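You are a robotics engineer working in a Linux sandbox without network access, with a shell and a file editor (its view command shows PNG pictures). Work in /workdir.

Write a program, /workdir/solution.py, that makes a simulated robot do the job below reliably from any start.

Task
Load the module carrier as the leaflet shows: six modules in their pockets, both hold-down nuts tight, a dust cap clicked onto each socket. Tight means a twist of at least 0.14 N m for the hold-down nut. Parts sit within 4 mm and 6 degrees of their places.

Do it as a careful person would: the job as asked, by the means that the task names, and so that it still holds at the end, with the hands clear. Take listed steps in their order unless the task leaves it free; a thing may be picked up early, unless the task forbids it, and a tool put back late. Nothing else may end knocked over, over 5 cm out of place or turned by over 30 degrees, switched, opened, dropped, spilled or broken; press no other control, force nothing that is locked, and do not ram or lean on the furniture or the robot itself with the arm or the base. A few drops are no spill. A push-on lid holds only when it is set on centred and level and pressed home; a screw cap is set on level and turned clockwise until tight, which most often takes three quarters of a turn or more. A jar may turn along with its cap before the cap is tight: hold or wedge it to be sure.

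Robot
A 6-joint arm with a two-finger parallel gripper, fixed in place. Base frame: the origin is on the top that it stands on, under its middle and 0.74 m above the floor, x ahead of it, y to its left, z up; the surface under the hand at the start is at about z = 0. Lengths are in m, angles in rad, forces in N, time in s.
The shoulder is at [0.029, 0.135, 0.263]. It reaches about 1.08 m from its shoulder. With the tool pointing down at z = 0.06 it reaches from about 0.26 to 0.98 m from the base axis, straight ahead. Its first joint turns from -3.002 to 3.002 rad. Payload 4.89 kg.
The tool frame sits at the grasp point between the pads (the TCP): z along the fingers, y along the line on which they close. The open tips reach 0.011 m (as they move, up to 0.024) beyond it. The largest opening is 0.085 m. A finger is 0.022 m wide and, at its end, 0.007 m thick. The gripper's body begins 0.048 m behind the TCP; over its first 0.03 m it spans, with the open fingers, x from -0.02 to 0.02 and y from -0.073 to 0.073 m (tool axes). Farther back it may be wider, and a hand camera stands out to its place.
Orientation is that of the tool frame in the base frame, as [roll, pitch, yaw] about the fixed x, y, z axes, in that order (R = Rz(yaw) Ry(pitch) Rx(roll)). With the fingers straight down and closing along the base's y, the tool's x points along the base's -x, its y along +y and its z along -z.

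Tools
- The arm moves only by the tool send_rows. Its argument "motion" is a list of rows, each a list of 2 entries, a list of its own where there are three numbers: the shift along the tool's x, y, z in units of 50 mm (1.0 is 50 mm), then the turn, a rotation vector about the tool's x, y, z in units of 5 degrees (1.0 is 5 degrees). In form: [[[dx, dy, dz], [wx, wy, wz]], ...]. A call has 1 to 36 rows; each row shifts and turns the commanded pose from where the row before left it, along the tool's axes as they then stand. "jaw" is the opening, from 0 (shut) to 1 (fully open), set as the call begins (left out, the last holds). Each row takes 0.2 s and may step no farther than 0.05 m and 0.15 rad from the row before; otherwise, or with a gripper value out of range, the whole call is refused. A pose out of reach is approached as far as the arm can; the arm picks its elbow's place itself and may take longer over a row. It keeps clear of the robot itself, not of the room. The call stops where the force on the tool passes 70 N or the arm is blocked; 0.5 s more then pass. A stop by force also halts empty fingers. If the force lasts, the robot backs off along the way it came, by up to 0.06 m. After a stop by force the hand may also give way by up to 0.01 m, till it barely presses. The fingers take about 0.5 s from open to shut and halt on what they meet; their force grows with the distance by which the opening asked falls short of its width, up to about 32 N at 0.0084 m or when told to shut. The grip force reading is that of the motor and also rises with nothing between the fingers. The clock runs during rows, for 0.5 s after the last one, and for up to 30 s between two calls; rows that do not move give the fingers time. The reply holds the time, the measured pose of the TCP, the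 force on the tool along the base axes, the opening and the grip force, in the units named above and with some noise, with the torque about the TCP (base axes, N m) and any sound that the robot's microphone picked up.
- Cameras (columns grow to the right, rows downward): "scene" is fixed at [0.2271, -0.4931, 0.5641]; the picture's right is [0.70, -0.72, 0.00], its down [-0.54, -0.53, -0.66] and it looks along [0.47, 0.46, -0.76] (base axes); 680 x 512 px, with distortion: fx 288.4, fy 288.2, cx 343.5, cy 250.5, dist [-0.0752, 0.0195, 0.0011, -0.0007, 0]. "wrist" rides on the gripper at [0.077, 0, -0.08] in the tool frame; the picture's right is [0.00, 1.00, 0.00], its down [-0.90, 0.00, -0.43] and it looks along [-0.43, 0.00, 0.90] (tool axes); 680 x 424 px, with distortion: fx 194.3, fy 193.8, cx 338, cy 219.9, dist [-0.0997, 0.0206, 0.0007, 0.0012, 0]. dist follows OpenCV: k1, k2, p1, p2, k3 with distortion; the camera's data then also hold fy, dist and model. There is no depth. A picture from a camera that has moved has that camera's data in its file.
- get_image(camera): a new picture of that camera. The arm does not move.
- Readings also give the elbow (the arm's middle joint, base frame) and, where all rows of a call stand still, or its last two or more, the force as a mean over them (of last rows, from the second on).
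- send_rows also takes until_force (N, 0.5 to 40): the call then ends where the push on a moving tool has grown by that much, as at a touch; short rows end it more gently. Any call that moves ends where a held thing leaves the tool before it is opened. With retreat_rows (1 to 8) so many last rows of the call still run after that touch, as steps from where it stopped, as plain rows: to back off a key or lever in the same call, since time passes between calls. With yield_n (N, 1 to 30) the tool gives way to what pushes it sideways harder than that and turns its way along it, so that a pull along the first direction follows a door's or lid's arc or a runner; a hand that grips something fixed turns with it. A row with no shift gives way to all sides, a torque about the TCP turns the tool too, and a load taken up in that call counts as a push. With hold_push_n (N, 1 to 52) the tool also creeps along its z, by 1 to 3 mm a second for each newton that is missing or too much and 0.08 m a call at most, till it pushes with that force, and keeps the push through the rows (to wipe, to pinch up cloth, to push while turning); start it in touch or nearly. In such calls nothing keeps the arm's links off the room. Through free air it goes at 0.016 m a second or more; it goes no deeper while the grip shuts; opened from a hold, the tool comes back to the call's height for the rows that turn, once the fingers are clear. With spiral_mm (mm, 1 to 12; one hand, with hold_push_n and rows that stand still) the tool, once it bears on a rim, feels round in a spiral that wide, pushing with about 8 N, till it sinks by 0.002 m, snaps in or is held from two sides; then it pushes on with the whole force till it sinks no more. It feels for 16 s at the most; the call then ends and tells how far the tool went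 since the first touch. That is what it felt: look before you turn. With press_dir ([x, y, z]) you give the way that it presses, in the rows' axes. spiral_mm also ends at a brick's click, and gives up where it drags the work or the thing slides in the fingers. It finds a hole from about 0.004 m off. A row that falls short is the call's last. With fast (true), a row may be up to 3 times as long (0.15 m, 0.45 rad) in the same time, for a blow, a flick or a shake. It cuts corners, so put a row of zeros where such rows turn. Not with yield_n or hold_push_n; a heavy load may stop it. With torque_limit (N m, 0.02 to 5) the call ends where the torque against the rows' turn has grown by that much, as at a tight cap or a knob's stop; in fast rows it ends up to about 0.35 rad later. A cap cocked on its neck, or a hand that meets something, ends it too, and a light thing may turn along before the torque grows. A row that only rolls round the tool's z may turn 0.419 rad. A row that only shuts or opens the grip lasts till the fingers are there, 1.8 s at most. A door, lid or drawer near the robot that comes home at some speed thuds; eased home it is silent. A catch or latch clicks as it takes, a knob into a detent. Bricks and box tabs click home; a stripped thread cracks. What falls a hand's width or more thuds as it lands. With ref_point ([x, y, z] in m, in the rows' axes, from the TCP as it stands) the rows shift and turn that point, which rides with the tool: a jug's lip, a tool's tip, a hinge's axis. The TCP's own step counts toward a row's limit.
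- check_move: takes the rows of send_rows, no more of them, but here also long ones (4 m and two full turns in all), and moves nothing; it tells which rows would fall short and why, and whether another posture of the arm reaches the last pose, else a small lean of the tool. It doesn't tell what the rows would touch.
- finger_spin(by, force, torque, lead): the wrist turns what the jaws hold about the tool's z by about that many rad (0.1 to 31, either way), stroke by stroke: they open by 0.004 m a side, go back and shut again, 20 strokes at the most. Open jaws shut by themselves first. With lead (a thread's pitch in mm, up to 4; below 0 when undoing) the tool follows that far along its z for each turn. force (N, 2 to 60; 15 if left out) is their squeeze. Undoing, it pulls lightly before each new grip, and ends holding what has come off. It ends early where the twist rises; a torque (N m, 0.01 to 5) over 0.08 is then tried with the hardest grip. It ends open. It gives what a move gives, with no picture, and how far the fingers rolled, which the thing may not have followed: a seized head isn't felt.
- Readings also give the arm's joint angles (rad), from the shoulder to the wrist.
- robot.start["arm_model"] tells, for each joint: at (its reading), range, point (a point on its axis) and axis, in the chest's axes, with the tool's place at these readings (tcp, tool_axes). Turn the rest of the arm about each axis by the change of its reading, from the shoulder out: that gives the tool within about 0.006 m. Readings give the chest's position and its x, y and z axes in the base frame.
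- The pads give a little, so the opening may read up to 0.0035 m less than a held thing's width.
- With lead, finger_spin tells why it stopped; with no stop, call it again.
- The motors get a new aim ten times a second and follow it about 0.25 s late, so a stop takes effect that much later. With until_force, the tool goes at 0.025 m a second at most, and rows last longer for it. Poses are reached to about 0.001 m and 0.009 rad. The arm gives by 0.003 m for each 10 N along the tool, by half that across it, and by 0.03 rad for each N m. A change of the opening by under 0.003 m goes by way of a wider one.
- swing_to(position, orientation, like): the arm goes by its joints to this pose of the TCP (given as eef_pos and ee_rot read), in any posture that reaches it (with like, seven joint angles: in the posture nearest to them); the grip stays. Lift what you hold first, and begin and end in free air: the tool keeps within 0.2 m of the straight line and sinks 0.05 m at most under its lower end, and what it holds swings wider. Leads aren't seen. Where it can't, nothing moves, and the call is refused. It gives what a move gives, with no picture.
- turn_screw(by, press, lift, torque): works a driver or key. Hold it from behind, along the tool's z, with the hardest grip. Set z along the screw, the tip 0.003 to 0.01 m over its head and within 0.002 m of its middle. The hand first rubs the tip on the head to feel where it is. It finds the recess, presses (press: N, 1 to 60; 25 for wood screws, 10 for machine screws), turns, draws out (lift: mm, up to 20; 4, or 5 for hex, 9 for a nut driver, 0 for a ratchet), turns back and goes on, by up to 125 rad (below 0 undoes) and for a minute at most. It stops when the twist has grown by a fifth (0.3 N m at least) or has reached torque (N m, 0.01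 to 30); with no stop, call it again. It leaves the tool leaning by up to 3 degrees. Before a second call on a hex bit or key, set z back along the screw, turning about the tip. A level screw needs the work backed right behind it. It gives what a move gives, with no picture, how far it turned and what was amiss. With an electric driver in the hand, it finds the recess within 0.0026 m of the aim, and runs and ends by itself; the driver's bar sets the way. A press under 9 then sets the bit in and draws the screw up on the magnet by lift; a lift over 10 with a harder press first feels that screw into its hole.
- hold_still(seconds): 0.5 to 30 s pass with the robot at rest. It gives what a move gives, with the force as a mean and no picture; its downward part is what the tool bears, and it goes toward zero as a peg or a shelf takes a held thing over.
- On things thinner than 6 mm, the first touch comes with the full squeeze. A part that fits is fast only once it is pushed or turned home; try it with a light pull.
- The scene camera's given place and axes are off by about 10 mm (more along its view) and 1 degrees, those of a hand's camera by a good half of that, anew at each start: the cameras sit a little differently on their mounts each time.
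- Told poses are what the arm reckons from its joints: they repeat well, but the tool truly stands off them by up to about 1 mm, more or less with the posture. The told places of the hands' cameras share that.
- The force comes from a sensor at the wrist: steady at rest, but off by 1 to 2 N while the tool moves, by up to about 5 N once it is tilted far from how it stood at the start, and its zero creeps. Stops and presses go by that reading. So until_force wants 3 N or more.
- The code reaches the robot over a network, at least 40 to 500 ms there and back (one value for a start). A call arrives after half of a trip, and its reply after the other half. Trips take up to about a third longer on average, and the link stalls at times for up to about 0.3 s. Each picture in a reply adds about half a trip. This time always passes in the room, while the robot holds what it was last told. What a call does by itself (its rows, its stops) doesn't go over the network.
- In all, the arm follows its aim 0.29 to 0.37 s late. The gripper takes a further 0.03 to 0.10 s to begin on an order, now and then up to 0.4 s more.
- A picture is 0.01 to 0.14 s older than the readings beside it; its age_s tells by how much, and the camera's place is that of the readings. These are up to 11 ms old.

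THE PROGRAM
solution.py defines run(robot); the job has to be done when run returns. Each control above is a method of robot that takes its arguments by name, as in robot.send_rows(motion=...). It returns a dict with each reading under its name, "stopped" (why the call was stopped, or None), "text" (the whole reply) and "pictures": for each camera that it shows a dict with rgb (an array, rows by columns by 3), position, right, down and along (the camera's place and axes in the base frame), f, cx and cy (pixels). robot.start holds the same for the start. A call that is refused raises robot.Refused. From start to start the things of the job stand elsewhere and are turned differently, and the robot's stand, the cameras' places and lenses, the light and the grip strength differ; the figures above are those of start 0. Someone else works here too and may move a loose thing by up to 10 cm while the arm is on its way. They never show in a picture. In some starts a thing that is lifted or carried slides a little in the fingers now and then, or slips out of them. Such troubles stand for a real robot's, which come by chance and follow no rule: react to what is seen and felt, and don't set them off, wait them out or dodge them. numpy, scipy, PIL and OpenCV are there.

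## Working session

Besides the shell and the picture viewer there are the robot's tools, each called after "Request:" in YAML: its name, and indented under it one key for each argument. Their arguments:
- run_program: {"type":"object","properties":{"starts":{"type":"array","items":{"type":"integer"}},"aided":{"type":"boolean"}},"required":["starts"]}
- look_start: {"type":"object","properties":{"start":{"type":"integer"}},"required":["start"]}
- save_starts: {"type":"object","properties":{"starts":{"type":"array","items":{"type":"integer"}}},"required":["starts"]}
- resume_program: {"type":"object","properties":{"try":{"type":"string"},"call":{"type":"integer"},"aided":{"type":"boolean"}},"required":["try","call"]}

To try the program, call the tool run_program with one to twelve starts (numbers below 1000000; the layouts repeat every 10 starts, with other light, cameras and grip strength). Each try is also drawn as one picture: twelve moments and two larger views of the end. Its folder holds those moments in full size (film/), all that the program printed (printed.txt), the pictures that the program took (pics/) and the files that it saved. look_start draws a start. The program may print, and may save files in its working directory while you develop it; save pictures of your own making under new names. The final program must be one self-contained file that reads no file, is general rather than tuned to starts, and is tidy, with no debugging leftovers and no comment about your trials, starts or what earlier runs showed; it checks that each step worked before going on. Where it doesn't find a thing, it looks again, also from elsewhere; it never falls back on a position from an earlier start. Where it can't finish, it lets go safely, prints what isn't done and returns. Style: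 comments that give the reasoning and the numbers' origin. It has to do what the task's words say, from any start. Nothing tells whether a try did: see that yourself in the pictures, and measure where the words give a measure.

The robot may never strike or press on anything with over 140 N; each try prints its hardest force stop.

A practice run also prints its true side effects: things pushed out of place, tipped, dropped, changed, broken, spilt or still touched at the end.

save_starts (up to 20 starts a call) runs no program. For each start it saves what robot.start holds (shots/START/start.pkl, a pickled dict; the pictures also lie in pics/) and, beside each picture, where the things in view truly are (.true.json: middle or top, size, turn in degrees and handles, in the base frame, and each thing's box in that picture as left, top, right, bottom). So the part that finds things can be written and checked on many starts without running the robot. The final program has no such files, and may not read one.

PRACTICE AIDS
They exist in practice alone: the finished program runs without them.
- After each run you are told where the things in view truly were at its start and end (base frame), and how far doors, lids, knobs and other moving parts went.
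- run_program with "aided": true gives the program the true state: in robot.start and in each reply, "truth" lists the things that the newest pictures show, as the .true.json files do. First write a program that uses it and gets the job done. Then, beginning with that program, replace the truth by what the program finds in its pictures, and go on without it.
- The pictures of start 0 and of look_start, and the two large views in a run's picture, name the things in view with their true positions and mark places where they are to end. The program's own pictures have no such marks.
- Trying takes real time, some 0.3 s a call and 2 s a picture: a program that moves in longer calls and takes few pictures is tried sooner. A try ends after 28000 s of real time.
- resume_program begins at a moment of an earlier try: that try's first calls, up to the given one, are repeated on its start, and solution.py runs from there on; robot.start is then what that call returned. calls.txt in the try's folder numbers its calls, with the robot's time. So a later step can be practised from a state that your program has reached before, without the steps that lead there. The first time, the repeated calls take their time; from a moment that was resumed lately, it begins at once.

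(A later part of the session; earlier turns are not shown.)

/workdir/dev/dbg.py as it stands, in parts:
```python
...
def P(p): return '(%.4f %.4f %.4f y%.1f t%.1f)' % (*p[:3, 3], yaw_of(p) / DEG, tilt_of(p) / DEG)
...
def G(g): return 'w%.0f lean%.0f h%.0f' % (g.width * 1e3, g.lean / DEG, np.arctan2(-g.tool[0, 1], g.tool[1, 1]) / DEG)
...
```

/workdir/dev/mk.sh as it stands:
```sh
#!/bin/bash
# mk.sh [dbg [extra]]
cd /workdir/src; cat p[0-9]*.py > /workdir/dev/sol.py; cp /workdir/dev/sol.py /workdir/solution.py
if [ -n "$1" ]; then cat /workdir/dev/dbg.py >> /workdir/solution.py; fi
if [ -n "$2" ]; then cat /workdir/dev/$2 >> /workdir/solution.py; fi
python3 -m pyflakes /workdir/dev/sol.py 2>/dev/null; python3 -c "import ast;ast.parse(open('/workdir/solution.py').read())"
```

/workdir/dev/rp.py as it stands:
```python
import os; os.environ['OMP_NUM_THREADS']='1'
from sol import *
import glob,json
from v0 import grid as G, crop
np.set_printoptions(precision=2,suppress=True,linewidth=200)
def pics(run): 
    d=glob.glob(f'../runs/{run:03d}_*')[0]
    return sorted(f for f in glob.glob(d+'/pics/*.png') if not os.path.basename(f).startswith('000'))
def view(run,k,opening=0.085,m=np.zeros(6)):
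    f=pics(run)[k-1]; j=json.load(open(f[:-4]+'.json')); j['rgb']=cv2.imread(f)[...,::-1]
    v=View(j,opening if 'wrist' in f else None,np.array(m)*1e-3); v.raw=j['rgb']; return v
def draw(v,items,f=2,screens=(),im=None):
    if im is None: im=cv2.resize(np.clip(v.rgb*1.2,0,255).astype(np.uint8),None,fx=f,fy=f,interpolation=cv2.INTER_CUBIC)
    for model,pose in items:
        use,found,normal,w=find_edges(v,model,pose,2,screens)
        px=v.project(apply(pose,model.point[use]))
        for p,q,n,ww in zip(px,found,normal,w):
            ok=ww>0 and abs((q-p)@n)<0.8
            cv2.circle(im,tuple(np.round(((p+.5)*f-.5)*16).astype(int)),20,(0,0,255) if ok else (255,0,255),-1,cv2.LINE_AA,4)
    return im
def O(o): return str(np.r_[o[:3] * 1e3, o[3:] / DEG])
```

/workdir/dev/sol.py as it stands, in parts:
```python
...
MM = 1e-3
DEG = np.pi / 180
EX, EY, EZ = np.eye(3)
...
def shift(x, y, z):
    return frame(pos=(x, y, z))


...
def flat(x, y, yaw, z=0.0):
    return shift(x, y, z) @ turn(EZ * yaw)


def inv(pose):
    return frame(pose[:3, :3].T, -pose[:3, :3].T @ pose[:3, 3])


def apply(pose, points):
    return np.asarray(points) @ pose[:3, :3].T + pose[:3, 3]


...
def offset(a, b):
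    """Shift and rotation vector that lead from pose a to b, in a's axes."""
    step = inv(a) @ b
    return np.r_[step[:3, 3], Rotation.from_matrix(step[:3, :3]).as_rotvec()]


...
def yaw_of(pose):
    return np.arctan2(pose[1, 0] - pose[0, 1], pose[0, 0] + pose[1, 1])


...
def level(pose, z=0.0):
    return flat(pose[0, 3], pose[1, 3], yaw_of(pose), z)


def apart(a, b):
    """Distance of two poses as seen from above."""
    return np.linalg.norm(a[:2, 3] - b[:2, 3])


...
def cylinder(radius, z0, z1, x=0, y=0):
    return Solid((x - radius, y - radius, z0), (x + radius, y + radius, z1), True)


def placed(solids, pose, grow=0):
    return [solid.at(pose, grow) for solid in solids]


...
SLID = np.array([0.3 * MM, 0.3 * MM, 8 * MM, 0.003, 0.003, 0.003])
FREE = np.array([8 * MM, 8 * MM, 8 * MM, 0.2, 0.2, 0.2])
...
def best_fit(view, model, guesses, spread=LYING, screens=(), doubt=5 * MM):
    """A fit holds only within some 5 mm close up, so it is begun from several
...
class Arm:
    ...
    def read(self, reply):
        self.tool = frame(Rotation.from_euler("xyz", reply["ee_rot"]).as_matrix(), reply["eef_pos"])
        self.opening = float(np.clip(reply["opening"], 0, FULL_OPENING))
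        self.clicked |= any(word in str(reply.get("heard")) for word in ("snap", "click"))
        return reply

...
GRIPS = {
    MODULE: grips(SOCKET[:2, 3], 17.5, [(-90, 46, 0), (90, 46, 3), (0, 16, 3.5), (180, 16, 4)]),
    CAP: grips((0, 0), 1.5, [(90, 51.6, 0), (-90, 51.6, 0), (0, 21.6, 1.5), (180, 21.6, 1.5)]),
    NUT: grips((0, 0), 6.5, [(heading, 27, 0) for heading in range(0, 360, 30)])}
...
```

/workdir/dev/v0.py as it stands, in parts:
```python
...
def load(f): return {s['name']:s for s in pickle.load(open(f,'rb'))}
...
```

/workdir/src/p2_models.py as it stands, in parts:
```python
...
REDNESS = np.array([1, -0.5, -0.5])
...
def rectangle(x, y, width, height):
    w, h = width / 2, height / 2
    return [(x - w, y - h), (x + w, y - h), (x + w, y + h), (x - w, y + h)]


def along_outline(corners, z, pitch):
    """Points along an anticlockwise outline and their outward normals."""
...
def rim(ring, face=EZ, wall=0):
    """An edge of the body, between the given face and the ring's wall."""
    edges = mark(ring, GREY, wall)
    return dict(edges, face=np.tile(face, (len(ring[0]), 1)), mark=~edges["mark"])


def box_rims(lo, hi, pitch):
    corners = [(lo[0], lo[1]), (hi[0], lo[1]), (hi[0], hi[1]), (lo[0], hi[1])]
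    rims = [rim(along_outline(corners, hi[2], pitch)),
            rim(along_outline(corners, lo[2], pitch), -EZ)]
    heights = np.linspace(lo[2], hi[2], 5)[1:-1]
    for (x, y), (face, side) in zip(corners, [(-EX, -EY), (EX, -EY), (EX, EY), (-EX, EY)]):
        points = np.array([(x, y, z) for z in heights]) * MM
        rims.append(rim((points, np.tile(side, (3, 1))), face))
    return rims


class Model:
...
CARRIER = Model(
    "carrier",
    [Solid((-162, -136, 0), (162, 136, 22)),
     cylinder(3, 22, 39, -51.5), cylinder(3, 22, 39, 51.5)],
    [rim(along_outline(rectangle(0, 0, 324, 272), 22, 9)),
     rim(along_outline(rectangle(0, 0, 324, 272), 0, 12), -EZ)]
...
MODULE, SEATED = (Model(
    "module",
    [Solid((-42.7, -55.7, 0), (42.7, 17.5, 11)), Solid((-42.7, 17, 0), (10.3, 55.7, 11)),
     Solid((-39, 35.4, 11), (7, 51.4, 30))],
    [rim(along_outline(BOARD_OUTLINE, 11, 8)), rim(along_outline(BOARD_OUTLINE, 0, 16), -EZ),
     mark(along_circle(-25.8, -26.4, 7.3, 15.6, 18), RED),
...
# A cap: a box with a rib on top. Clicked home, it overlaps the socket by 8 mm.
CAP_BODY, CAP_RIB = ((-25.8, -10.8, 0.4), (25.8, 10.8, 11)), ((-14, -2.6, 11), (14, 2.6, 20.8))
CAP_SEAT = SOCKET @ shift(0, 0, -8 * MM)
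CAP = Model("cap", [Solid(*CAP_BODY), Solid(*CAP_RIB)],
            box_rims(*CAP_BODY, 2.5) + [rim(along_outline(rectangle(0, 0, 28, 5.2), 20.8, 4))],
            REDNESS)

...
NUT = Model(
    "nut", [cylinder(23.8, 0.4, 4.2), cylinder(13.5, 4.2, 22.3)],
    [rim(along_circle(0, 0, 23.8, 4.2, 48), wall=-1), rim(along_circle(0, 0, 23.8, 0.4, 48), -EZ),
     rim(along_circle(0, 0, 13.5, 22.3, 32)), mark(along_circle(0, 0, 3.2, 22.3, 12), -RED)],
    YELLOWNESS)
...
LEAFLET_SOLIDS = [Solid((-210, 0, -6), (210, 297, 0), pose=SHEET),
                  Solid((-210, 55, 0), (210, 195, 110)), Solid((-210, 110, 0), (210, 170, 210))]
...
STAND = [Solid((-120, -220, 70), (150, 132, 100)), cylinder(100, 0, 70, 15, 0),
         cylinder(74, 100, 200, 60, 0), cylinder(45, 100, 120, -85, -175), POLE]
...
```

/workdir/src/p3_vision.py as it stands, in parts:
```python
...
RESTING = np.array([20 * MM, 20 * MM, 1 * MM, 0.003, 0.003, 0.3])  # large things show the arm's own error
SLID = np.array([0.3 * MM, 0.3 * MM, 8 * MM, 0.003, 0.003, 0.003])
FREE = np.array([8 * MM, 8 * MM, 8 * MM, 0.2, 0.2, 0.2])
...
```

View /workdir/pics/a.png

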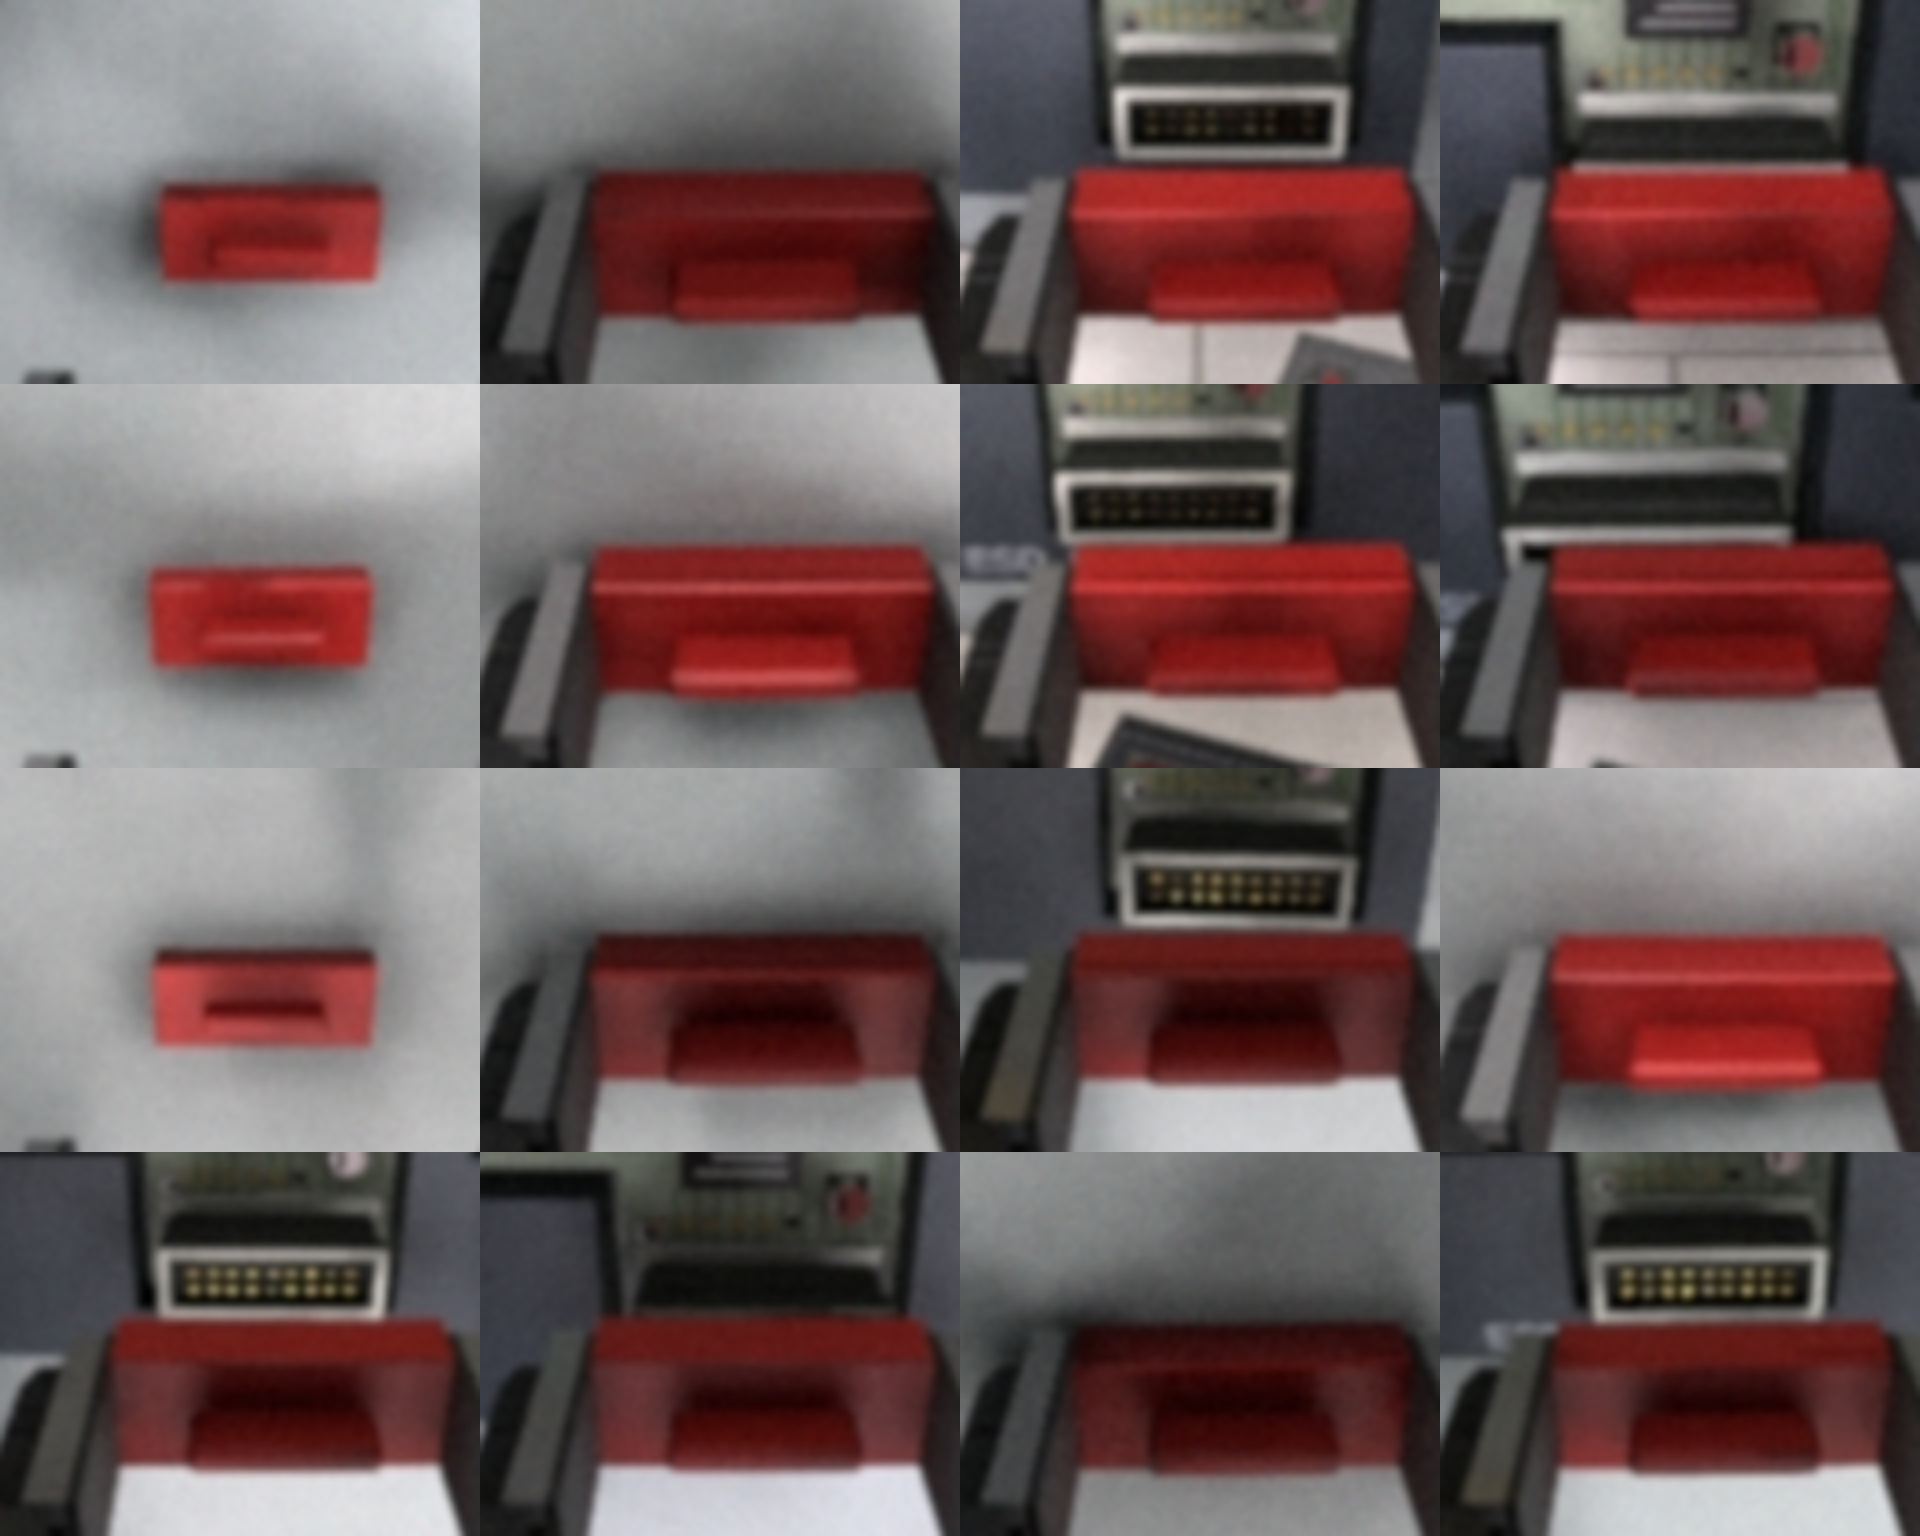

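```bash
cd /workdir && python3 - <<'E'
s=open('src/p2_models.py').read()
s=s.replace('''def box_rims(lo, hi, pitch):
    corners = [(lo[0], lo[1]), (hi[0], lo[1]), (hi[0], hi[1]), (lo[0], hi[1])]
    rims = [rim(along_outline(corners, hi[2], pitch)),
            rim(along_outline(corners, lo[2], pitch), -EZ)]
    heights = np.linspace(lo[2], hi[2], 5)[1:-1]
    for (x, y), (face, side) in zip(corners, [(-EX, -EY), (EX, -EY), (EX, EY), (-EX, EY)]):
        points = np.array([(x, y, z) for z in heights]) * MM
        rims.append(rim((points, np.tile(side, (3, 1))), face))
    return rims
''','''def box_rims(lo, hi, pitch):
    """The edges of a box, counted only where they are its outline."""
    corners = [(lo[0], lo[1]), (hi[0], lo[1]), (hi[0], hi[1]), (lo[0], hi[1])]
    rims = [rim(along_outline(corners, hi[2], pitch), EZ, -1),
            rim(along_outline(corners, lo[2], pitch), -EZ, -1)]
    heights = np.linspace(lo[2], hi[2], 6)[1:-1]
    for (x, y), (face, side) in zip(corners, [(-EX, -EY), (EX, -EY), (EX, EY), (-EX, EY)]):
        points = np.array([(x, y, z) for z in heights]) * MM
        rims.append(rim((points, np.tile(side, (4, 1))), face, -1))
    return rims
''')
s=s.replace('''            box_rims(*CAP_BODY, 2.5) + [rim(along_outline(rectangle(0, 0, 28, 5.2), 20.8, 4))],
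            REDNESS)''','''            box_rims(*CAP_BODY, 1.6) + box_rims(*CAP_RIB, 1.6), REDNESS)''')
open('src/p2_models.py','w').write(s)
E
dev/mk.sh; cd dev; cat > t14.py <<'E'
from rp import *
m=[-6.7,-2.8,-2.3,-6.4,8.1,0.4]
ims=[]
g=GRIPS[CAP][0]; H=inv(g.tool)
for ka,kt,ks in ((56,57,(58,59)),(61,62,(63,64,65)),(79,80,(81,82)),(84,85,(86,87)),(102,103,(104,105)),(107,108,(109,110,111,112))):
    va=view(9,ka,0.0636,m); vt=view(9,kt,0.0516,m)
    p0=vt.tool@H; p0=level(p0)
    pa,s=best_fit(va,CAP,[p0]); print(ka,'approach',O(offset(p0,pa)),round(s,2))
    pf,s=best_fit(va,CAP,[p0],FREE); print(ka,'   free',O(offset(p0,pf)),round(s,2))
    sp=np.array([.3*MM,5*MM,.05*MM,.001,.001,.005])
    pt,s=best_fit(vt,CAP,[p0],sp); print(kt,'take',O(offset(p0,pt)),round(s,2))
    ims+= [draw(va,[(CAP,pa)],4)[680:1060,1110:1590],draw(vt,[(CAP,pt)],4)[830:1210,1110:1590]]
    Ht=inv(vt.tool)@pt
    for k in ks:
        v=view(9,k,0.0516,m); p=v.tool@Ht
        out=[]
        for dz in (0,-4,-8):
            q,s=best_fit(v,CAP,[shift(0,0,dz*MM)@p],SLID); out.append(O(offset(p,q))[:20]+'%.2f'%s)
        print('   ',k,*out)
G(ims,4,'/workdir/pics/a.png')
E
python3 t14.py
```

```text
56 approach [-0.33 -0.91 -0.01 -0.    0.    0.54] 0.94
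56    free [  0.2   -2.58  -1.39 -13.06  -3.47   1.7 ] 0.93
57 take [-0.04 -1.19 -0.01 -0.   -0.   -0.01] 0.66
    58 [-0.06 -0.48 -1.6  -0.98 [-0.07 -0.48 -1.59 -0.98 [-0.07 -0.46 -1.57 -0.98
    59 [-0.05 -0.52 -0.97 -0.95 [-0.05 -0.51 -0.96 -0.95 [-0.02 -0.51 -0.96 -0.95
61 approach [-0.25 -0.52 -0.01  0.    0.   -0.05] 0.94
61    free [-0.19 -2.16 -2.41 -7.06  0.18 -0.34] 1.0
62 take [-0.06  0.08 -0.01 -0.   -0.    0.01] 0.97
    63 [ 0.   -0.58 -1.38 -1.00 [-0.01 -0.59 -1.39 -1.00 [-0.06 -0.62 -1.43 -1.00
    64 [-0.07 -0.45 -1.06 -1.00 [-0.07 -0.2  -0.75 -1.00 [-0.01  0.14 -0.37 -1.00
    65 [-0.05 -0.32 -0.95 -0.95 [-0.06 -0.07 -0.65 -0.95 [-0.05  0.24 -0.19 -0.92
79 approach [ 0.25  0.06 -0.01 -0.    0.    0.31] 0.83
79    free [ -0.16  -1.74  -0.18 -17.4    3.24  -1.37] 0.92
80 take [ 0.01  0.51 -0.01 -0.    0.    0.05] 0.62
    81 [-0.07 -0.34 -0.91 -0.89 [-0.09 -0.34 -0.91 -0.90 [-0.12 -0.35 -0.92 -0.90
    82 [-0.09 -0.53 -1.36 -1.00 [-0.13 -0.15 -0.9  -1.00 [-0.13  0.27 -0.44 -1.00
84 approach [-0.42  0.55 -0.    0.    0.    0.69] 0.62
84    free [-0.28 -0.85 -1.   -7.96 -0.59  0.9 ] 0.64
85 take [ 0.03 -0.4  -0.01 -0.    0.    0.07] 0.61
    86 [ 0.04 -0.45 -1.38 -0.98 [ 0.06 -0.48 -1.42 -0.98 [ 0.09 -0.51 -1.46 -0.98
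    87 [-0.    0.02 -0.5  -0.97 [-0.04 -1.34 -2.13  0.93 [-0.07 -3.67 -4.23 -0.40
102 approach [ 0.28 -0.9  -0.   -0.    0.    0.35] 0.68
102    free [  0.98  -3.59  -0.64 -18.07  -4.8    2.11] 0.73
103 take [-0.03 -1.27 -0.01 -0.   -0.   -0.05] 0.8
    104 [ 0.02 -0.33 -0.28  0.64 [ 0.05 -0.36 -0.32  0.64 [ 0.07 -0.41 -0.4   0.64
    105 [-0.   -0.26 -0.91 -0.97 [-0.02 -0.06 -0.66 -0.97 [-0.03  0.14 -0.4  -0.93
107 approach [ 0.34 -0.47 -0.01 -0.    0.   -0.21] 0.85
107    free [  0.41  -1.84  -1.32 -10.27   0.17  -0.05] 0.92
108 take [ 0.03 -0.21 -0.01 -0.   -0.   -0.05] 0.79
    109 [ 0.04 -0.49 -0.74  0.67 [ 0.05 -0.51 -0.78  0.67 [ 0.04 -0.53 -0.82  0.67
    110 [ 0.02 -0.28 -1.14 -0.97 [ 0.03 -0.37 -1.24 -0.97 [ 0.04 -0.45 -1.35 -0.97
    111 [ 0.04 -0.03 -0.76 -0.95 [ 0.02 -1.18 -2.21 -0.82 [-0.02 -2.5  -4.09  0.67
    112 [ 0.05 -0.05 -0.48 -0.98 [-0.   -2.85 -3.47 -0.69 [-0.   -6.36 -6.79 -0.41
```

View /workdir/pics/a.png

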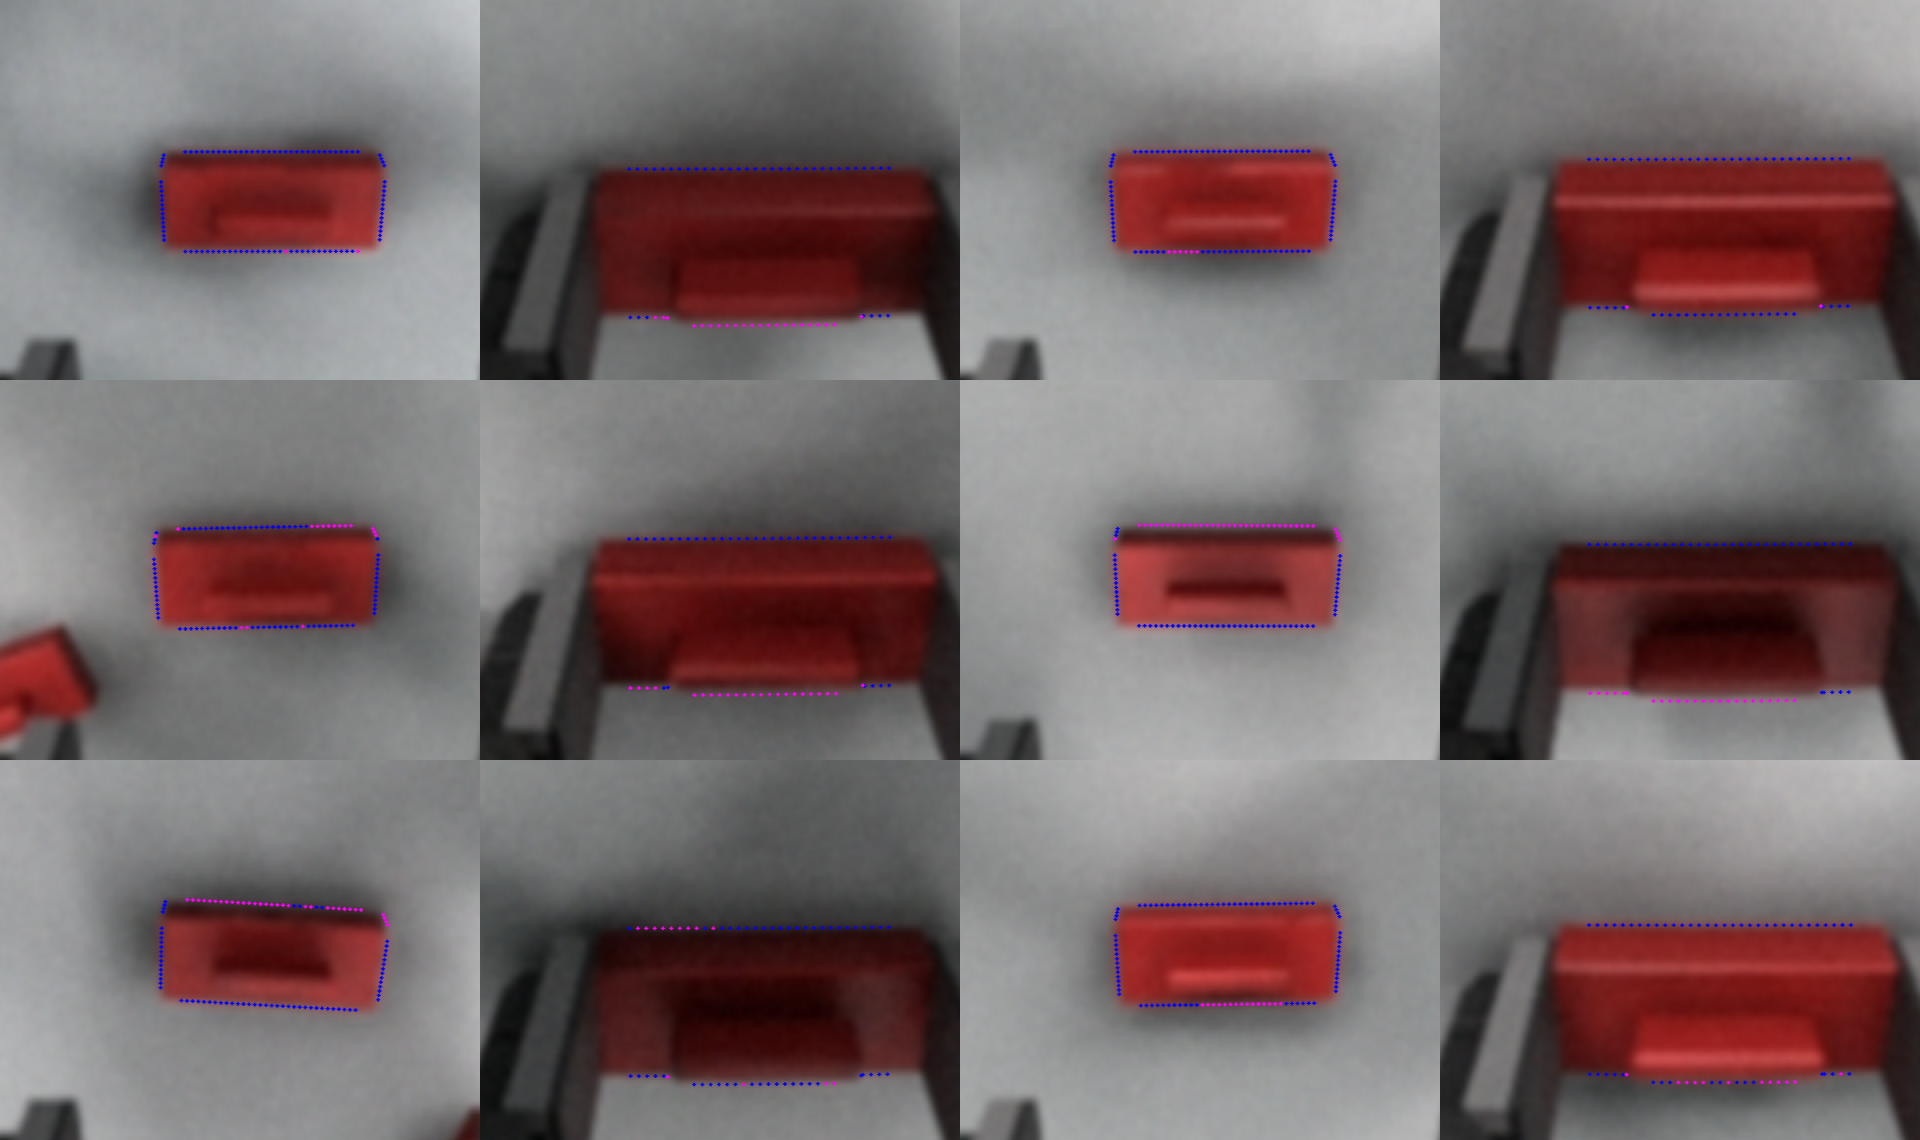

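```bash
cd /workdir && python3 - <<'E'
s=open('src/p2_models.py').read()
s=s.replace("CAP_BODY, CAP_RIB = ((-25.8, -10.8, 0.4), (25.8, 10.8, 11)), ((-14, -2.6, 11), (14, 2.6, 20.8))","CAP_BODY, CAP_RIB = ((-25.6, -10.5, 0.6), (25.6, 10.5, 10.7)), ((-13.8, -2.3, 10.7), (13.8, 2.3, 20.4))")
open('src/p2_models.py','w').write(s)
s=open('src/p3_vision.py').read()
s=s.replace("SLID = np.array([0.3 * MM, 0.3 * MM, 8 * MM, 0.003, 0.003, 0.003])","SLID = np.array([0.05 * MM, 0.05 * MM, 8 * MM, 0.002, 0.002, 0.002])")
open('src/p3_vision.py','w').write(s)
E
dev/mk.sh; cd dev; python3 t14.py | grep -v free; ls ../shots; ls ../shots/1 ../shots/1/pics; python3 -c "
import json;d=json.load(open('/workdir/shots/1/pics/000_scene.true.json'));print(type(d), d[0] if isinstance(d,list) else list(d.items())[:2])"; cat t9.py
```

```text
56 approach [-0.33 -0.77 -0.   -0.   -0.    0.7 ] 1.0
57 take [-0.05 -0.96  0.   -0.   -0.   -0.01] 0.97
    58 [-0.    0.01 -0.63  0.98 [-0.    0.03 -0.62  0.98 [-0.    0.04 -0.6   0.98
    59 [-0.    0.   -0.08 -0.98 [-0.    0.02 -0.07 -0.98 [-0.    0.03 -0.05 -0.98
61 approach [-0.24 -0.39 -0.    0.    0.   -0.3 ] 1.0
62 take [-0.05  0.13  0.01  0.    0.    0.05] 0.98
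    63 [-0.    0.01 -0.49  1.00 [-0.03 -0.02 -0.53  0.98 [-0.05 -0.04 -0.55  1.00
    64 [-0.    0.01 -0.34  0.98 [ 0.01  0.39  0.14  0.98 [ 0.03  0.76  0.58  0.98
    65 [-0.    0.01 -0.62  0.88 [-0.01  0.39 -0.15  0.90 [-0.02  0.76  0.33  0.93
79 approach [ 0.26 -0.01 -0.    0.   -0.   -0.21] 0.92
80 take [-0.06  0.89 -0.   -0.   -0.   -0.1 ] 0.98
    81 [-0.    0.01 -0.03 -0.93 [-0.    0.02 -0.01 -0.92 [ 0.    0.04  0.   -0.93
    82 [-0.    0.01 -0.13 -1.00 [-0.06  0.45  0.39 -1.00 [-0.09  0.9   0.96 -0.97
84 approach [-0.42  0.08 -0.    0.   -0.   -0.01] 0.68
85 take [ 0.04 -0.1  -0.   -0.    0.    0.03] 0.98
    86 [ 0.    0.01 -0.34 -0.98 [ 0.03 -0.02 -0.38 -0.97 [ 0.06 -0.05 -0.42 -0.98
    87 [0.   0.01 0.19 0.  0.70 [-0.03 -1.87 -1.44 -0.42 [-0.07 -3.74 -3.26 -0.42
102 approach [ 0.24 -1.39  0.   -0.   -0.    0.43] 0.76
103 take [-0.03 -1.39  0.   -0.    0.    0.14] 0.98
    104 [-0.   -0.   -0.4  -0.97 [ 0.02 -0.03 -0.43 -0.97 [ 0.05 -0.06 -0.47 -0.97
    105 [ 0.    0.01 -0.72  0.85 [-0.02  0.25 -0.45  0.87 [-0.03  0.49 -0.16  0.90
107 approach [ 0.36 -0.24  0.   -0.    0.   -0.03] 0.94
108 take [ 0.13  0.    0.01  0.    0.   -0.02] 1.0
    109 [ 0.   -0.01 -0.17 -0.95 [ 0.01 -0.02 -0.19 -0.95 [ 0.03 -0.04 -0.21 -0.95
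    110 [ 0.    0.01 -0.48 -0.95 [ 0.01 -0.08 -0.59 -0.93 [ 0.02 -0.18 -0.69 -0.95
    111 [-0.    0.01 -0.77  0.63 [-0.01 -1.39 -3.    0.63 [-0.02 -2.8  -5.14  0.61
    112 [ 0.    0.01  0.25 -0.73 [-0.   -3.19 -2.68 -0.42 [-0.01 -6.37 -5.92 -0.40
0
1
10
11
12
13
14
15
16
17
18
19
2
3
4
5
6
7
8
9
../shots/1:
pics
start.pkl

../shots/1/pics:
000_scene.json
000_scene.png
000_scene.true.json
000_wrist.json
000_wrist.png
000_wrist.true.json
<class 'dict'> [('time_s', 0.0), ('things', [{'name': 'module carrier', 'centre': [0.537, -0.05, 0.02], 'size': [0.324, 0.272, 0.039], 'yaw': -45.0, 'tilt': 0, 'foot_top_z': [0.0, 0.039], 'box': [166, 210, 330, 345]}, {'name': 'tested control module', 'centre': [0.246, -0.02, 0.015], 'size': [0.086, 0.112, 0.03], 'yaw': -52.0, 'tilt': 0, 'foot_top_z': [0.0, 0.03], 'box': [341, 267, 397, 314]}, {'name': 'tested control module', 'centre': [0.178, 0.233, 0.015], 'size': [0.086, 0.112, 0.03], 'yaw': -81.0, 'tilt': 0, 'foot_top_z': [0.0, 0.03], 'box': [357, 380, 430, 434]}, {'name': 'tested control module', 'centre': [0.303, 0.139, 0.015], 'size': [0.086, 0.112, 0.03], 'yaw': 96.0, 'tilt': 0, 'foot_top_z': [0.0, 0.03], 'box': [294, 324, 357, 370]}, {'name': 'tested control module', 'centre': [0.427, 0.272, 0.015], 'size': [0.086, 0.112, 0.03], 'yaw': 88.0, 'tilt': 0, 'foot_top_z': [0.0, 0.03], 'box': [195, 375, 281, 436]}, {'name': 'tested control module', 'centre': [0.697, -0.255, 0.015], 'size': [0.086, 0.112, 0.03], 'yaw': -141.0, 'tilt': 0, 'foot_top_z': [0.0, 0.03], 'box': [198, 195, 239, 228]}, {'name': 'tested control module', 'centre': [0.877, -0.215, 0.015], 'size': [0.086, 0.112, 0.03], 'yaw': -166.0, 'tilt': 0, 'foot_top_z': [0.0, 0.03], 'box': [133, 198, 172, 229]}, {'name': 'dust cap', 'centre': [0.784, -0.155, 0.011], 'size': [0.052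, 0.022, 0.021], 'yaw': -116.0, 'tilt': 0, 'foot_top_z': [0.0, 0.021], 'box': [162, 223, 184, 238]}, {'name': 'dust cap', 'centre': [0.594, -0.314, 0.011], 'size': [0.052, 0.022, 0.021], 'yaw': 54.0, 'tilt': 0, 'foot_top_z': [0.0, 0.021], 'box': [249, 197, 268, 209]}, {'name': 'dust cap', 'centre': [0.759, -0.431, 0.011], 'size': [0.052, 0.022, 0.021], 'yaw': -117.0, 'tilt': 0, 'foot_top_z': [0.0, 0.021], 'box': [214, 174, 231, 186]}, {'name': 'dust cap', 'centre': [0.884, -0.373, 0.011], 'size': [0.052, 0.022, 0.021], 'yaw': -116.0, 'tilt': 0, 'foot_top_z': [0.0, 0.021], 'box': [171, 180, 188, 192]}, {'name': 'dust cap', 'centre': [0.433, -0.246, 0.011], 'size': [0.052, 0.022, 0.021], 'yaw': -59.0, 'tilt': 0, 'foot_top_z': [0.0, 0.021], 'box': [299, 214, 312, 229]}, {'name': 'dust cap', 'centre': [0.702, -0.41, 0.011], 'size': [0.052, 0.022, 0.021], 'yaw': -143.0, 'tilt': 0, 'foot_top_z': [0.0, 0.021], 'box': [228, 179, 246, 189]}, {'name': 'hold-down nut', 'centre': [0.695, -0.512, 0.011], 'size': [0.048, 0.048, 0.022], 'yaw': 120.0, 'tilt': 0, 'foot_top_z': [0.0, 0.022], 'box': [243, 164, 257, 174]}, {'name': 'hold-down nut', 'centre': [0.611, -0.473, 0.011], 'size': [0.048, 0.048, 0.022], 'yaw': 14.0, 'tilt': 0, 'foot_top_z': [0.0, 0.022], 'box': [262, 170, 277, 182]}])]
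from sol import *
import pickle,re,collections
np.set_printoptions(precision=3,suppress=True,linewidth=200)
D=pickle.load(open('../runs/007_start9/checks.pkl','rb'))
why=collections.Counter()
HB=np.array([(0,s*w,z,r) for s in (1,-1) for w,z,r in ((46,4,8),(48,-14,12),(52,-34,20))]+[(0,0,-70,38),(0,0,-105,40),(85,0,-92,25),(50,0,-118,15),(-55,0,-115,25)])*MM
def gaps(S):
    P=Postures(S)
    hand=np.concatenate([np.einsum('nij,kj->nki',P.tools[:,:3,:3],HB[:,:3])+P.tools[:,None,:3,3],np.tile(HB[:,3:],(len(S),1,1))],-1)
    def bb(a,b): return (np.linalg.norm(a[:,:,None,:3]-b[:,None,:,:3],axis=-1)-a[:,:,None,3]-b[:,None,:,3])
    def bs(a,s): return s.distance(a[...,:3])-a[...,3]
    g={}
    base=cylinder(76,100,200,60,0)
    for n,a in (('fing',hand[:,:6]),('palm',hand[:,6:8]),('cam',hand[:,8:10]),('box',hand[:,10:]),('w1',P.outer[:,:1]),('w2',P.outer[:,1:])):
        g[n+'-inner']=bb(a,P.inner).min((1,2))
        if n[0]!='w': g[n+'-fore']=bb(a,P.fore).min((1,2))
        g[n+'-plate']=bs(a,STAND[0]).min(1); g[n+'-base']=bs(a,base).min(1); g[n+'-pole']=bs(a,STAND[3]).min(1)
    g['elbow-pole']=np.minimum(bs(P.fore,STAND[3]).min(1),bs(P.inner,STAND[3]).min(1))
    return g,P
ok=collections.defaultdict(list); rows=[]
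for S,q in D:
    g,P=gaps(S); t=q['text']
    m=re.search(r'\(row (\d+): ([^;]*);',t)
    n=int(m[1])-1 if m else 36
    for k in g: 
        if n>0: ok[k].append(g[k][:n].min())
    if m:
        why[m[2]]+=1
        k=sorted(g,key=lambda k:g[k][n])[:2]
        rows.append((m[2][:30],k[0],round(g[k[0]][n]*1e3),k[1],round(g[k[1]][n]*1e3),P.joints[n]))
print(why)
for k in ok: print(k,np.sort(ok[k])[[0,2,6]]*1e3)
rows.sort(key=lambda r:r[:3])
cnt=collections.defaultdict(list)
for r in rows: cnt[r[:2]].append(r[2])
for k in cnt: print(k,cnt[k])
for r in rows:
    if r[2]>25: print(r)
```

```bash
cd /workdir/dev; cat > lay.py <<'E'
from rp import *
KEY={'tested control module':MODULE,'dust cap':CAP,'hold-down nut':NUT}
def layout(k):
    T={}
    for f in (f'../shots/{k}/pics/000_scene.true.json',f'../shots/{k}/pics/000_wrist.true.json',f'../shots/{k+10}/pics/000_scene.true.json',f'../shots/{k+10}/pics/000_wrist.true.json'):
        for t in json.load(open(f))['things']: T[(t['name'],round(t['centre'][0],2),round(t['centre'][1],2))]=t
    L=dict(parts=[])
    for t in T.values():
        p=flat(*t['centre'][:2],t['yaw']*DEG)
        if t['name']=='module carrier': L['carrier']=p
        elif t['name']=='leaflet': L['leaflet']=p@shift(0,-0.0965,0)
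        elif t['name'] in KEY:
            if all(apart(p,q)>0.02 for _,q in L['parts']): L['parts'].append((KEY[t['name']],p))
    return L
def top(L,S=380):
    im=np.full((int(1.5*S),int(1.5*S),3),255,np.uint8)
    def px(P): return np.int32(np.c_[(0.75-P[:,1])*S,(1.25-P[:,0])*S])
    def sol(s,c):
        if s.round: P=np.array([(np.cos(a)*s.half[0],np.sin(a)*s.half[0],0) for a in np.linspace(0,6.28,20)])+s.middle
        else: P=np.array([(x,y,z) for x in(-1,1) for y in(-1,1) for z in (-1,1)])*s.half+s.middle
        cv2.polylines(im,[cv2.convexHull(px(apply(s.pose,P)))],True,c,1,cv2.LINE_AA)
    for s in STAND: sol(s,(0,0,0))
    for r in (0.26,0.98): sol(cylinder(r*1e3,0,1),(180,180,180))
    for s in placed(CARRIER.solids,L['carrier'])+placed(LEAFLET_SOLIDS,L['leaflet']): sol(s,(0,0,200))
    for m,p in L['parts']:
        for s in placed(m.solids,p): sol(s,{MODULE:(0,130,0),CAP:(255,0,0),NUT:(200,160,0)}[m])
    return im
if __name__=='__main__':
    ims=[]
    for k in range(10):
        L=layout(k); print(k,len(L['parts']),L['carrier'][:2,3],yaw_of(L['carrier'])/DEG,L['leaflet'][:2,3],yaw_of(L['leaflet'])/DEG); ims.append(top(L)[20:470])
    G(ims,4,'/workdir/pics/a.png')
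E
python3 lay.py
```

```text
0 14 [ 0.55 -0.04] -45.00000000000001 [0.66 0.09] -45.00000000000001Traceback (most recent call last):
  File "/workdir/dev/lay.py", line 31, in <module>
    L=layout(k); print(k,len(L['parts']),L['carrier'][:2,3],yaw_of(L['carrier'])/DEG,L['leaflet'][:2,3],yaw_of(L['leaflet'])/DEG); ims.append(top(L)[20:470])
                                                                                     ~^^^^^^^^^^^
KeyError: 'leaflet'
```

View /workdir/pics/a.png

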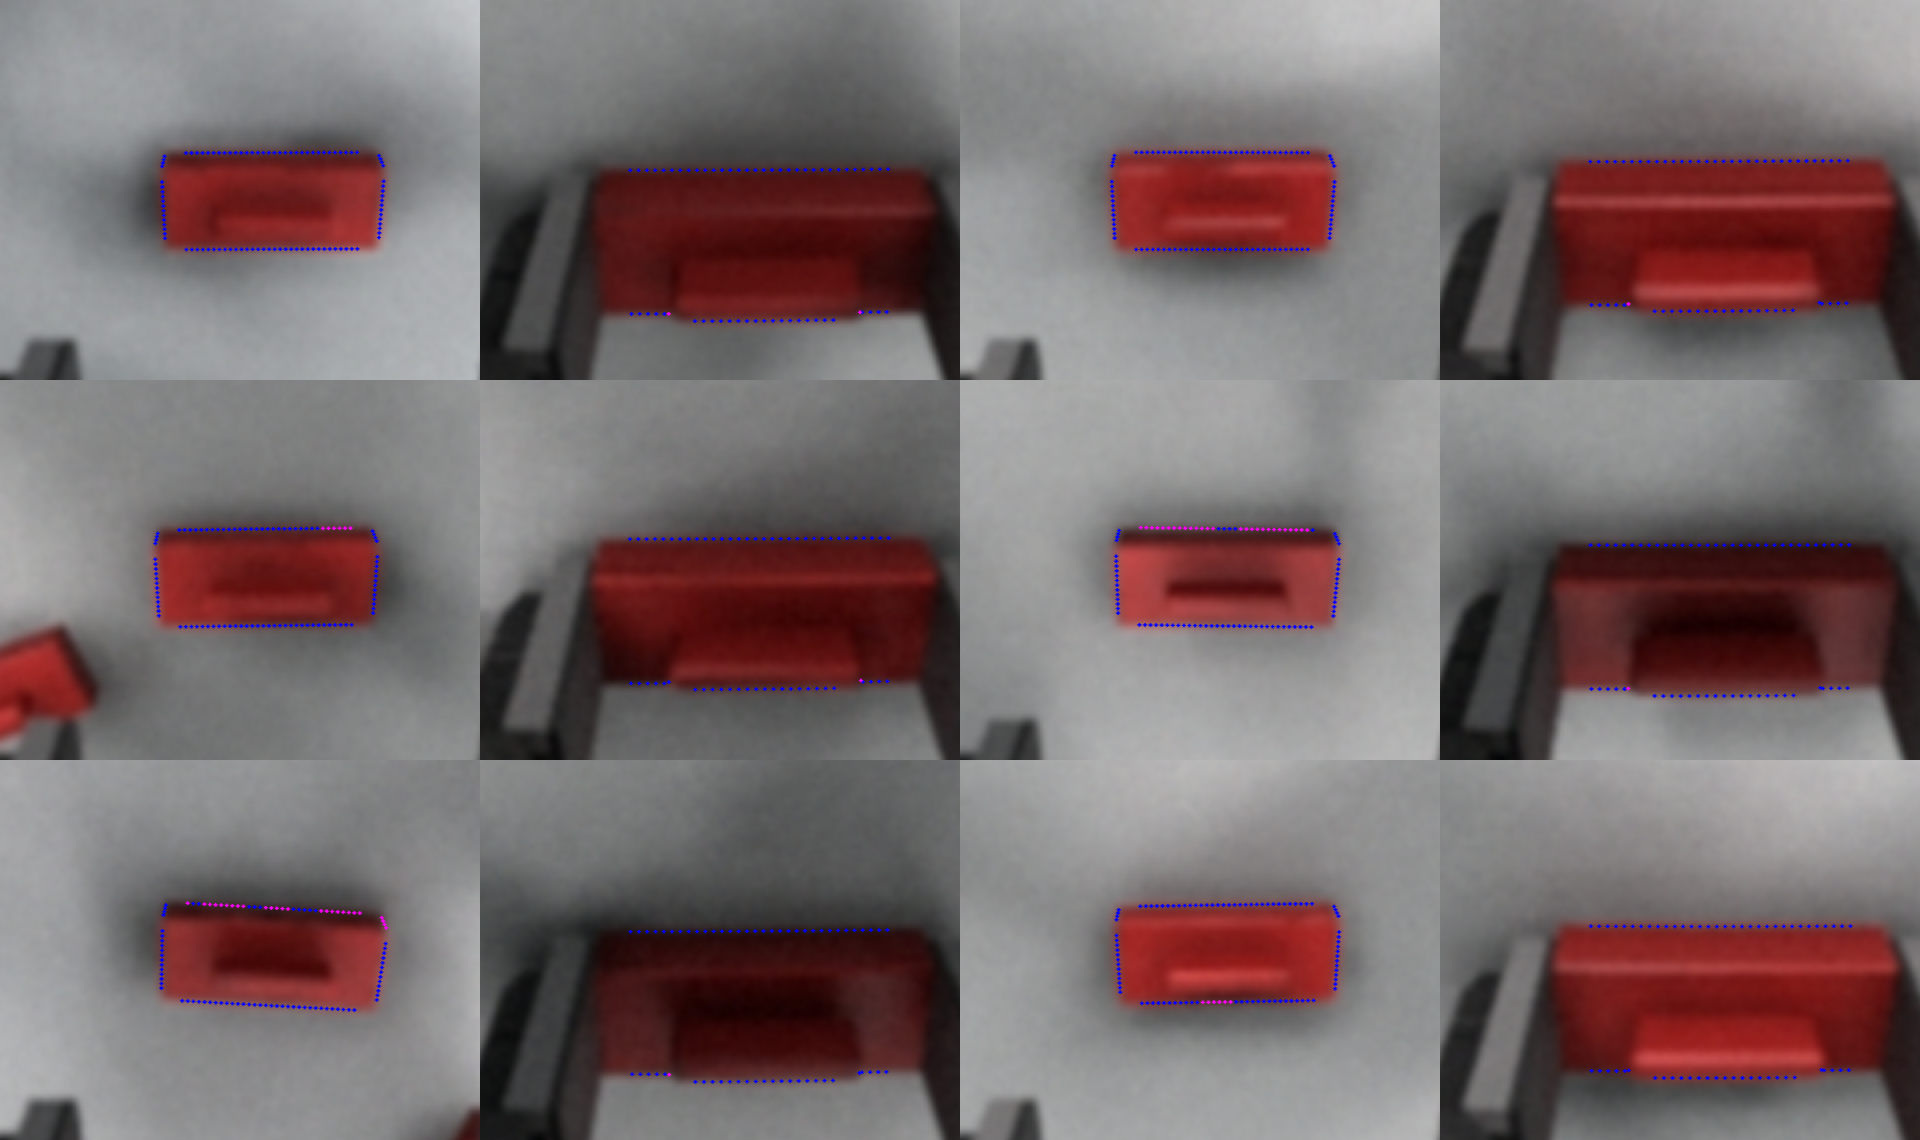

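```bash
cd /workdir/dev; python3 - <<'E'
s=open('lay.py').read()
s=s.replace("    return L\n","    if 'leaflet' not in L: L['leaflet']=L['carrier']@shift(-0.014,0.165,0); L['noleaf']=1\n    return L\n",1)
s=s.replace("L['leaflet'][:2,3],yaw_of(L['leaflet'])/DEG)","O(offset(L['carrier'],L['leaflet'])),'noleaf' in L)")
open('lay.py','w').write(s)
E
python3 lay.py
```

```text
0 14 [ 0.55 -0.04] -45.00000000000001 [-14.14 165.13   0.     0.     0.     0.  ] False
1 14 [ 0.54 -0.05] -45.00000000000001 [-14. 165.   0.   0.   0.   0.] True
2 14 [ 0.52 -0.11] -48.0 [-14. 165.   0.   0.   0.   0.] True
3 14 [ 0.35 -0.29] -88.0 [ 16.56 177.09   0.     0.     0.     0.  ] False
4 14 [0.47 0.03] -48.0 [ 35.54 181.39   0.     0.     0.     2.  ] False
5 14 [ 0.33 -0.42] -84.0 [ 18.5  204.69   0.     0.     0.    -6.  ] False
6 14 [0.68 0.21] -137.0 [-14. 165.   0.   0.   0.   0.] True
7 14 [ 0.22 -0.35] 4.0 [-14. 165.   0.   0.   0.   0.] True
8 14 [ 0.4  -0.23] 46.0 [355.23  30.3    0.     0.     0.   -90.  ] False
9 14 [ 0.31 -0.34] -87.0 [-43.58 168.03   0.     0.     0.    -2.  ] False
```

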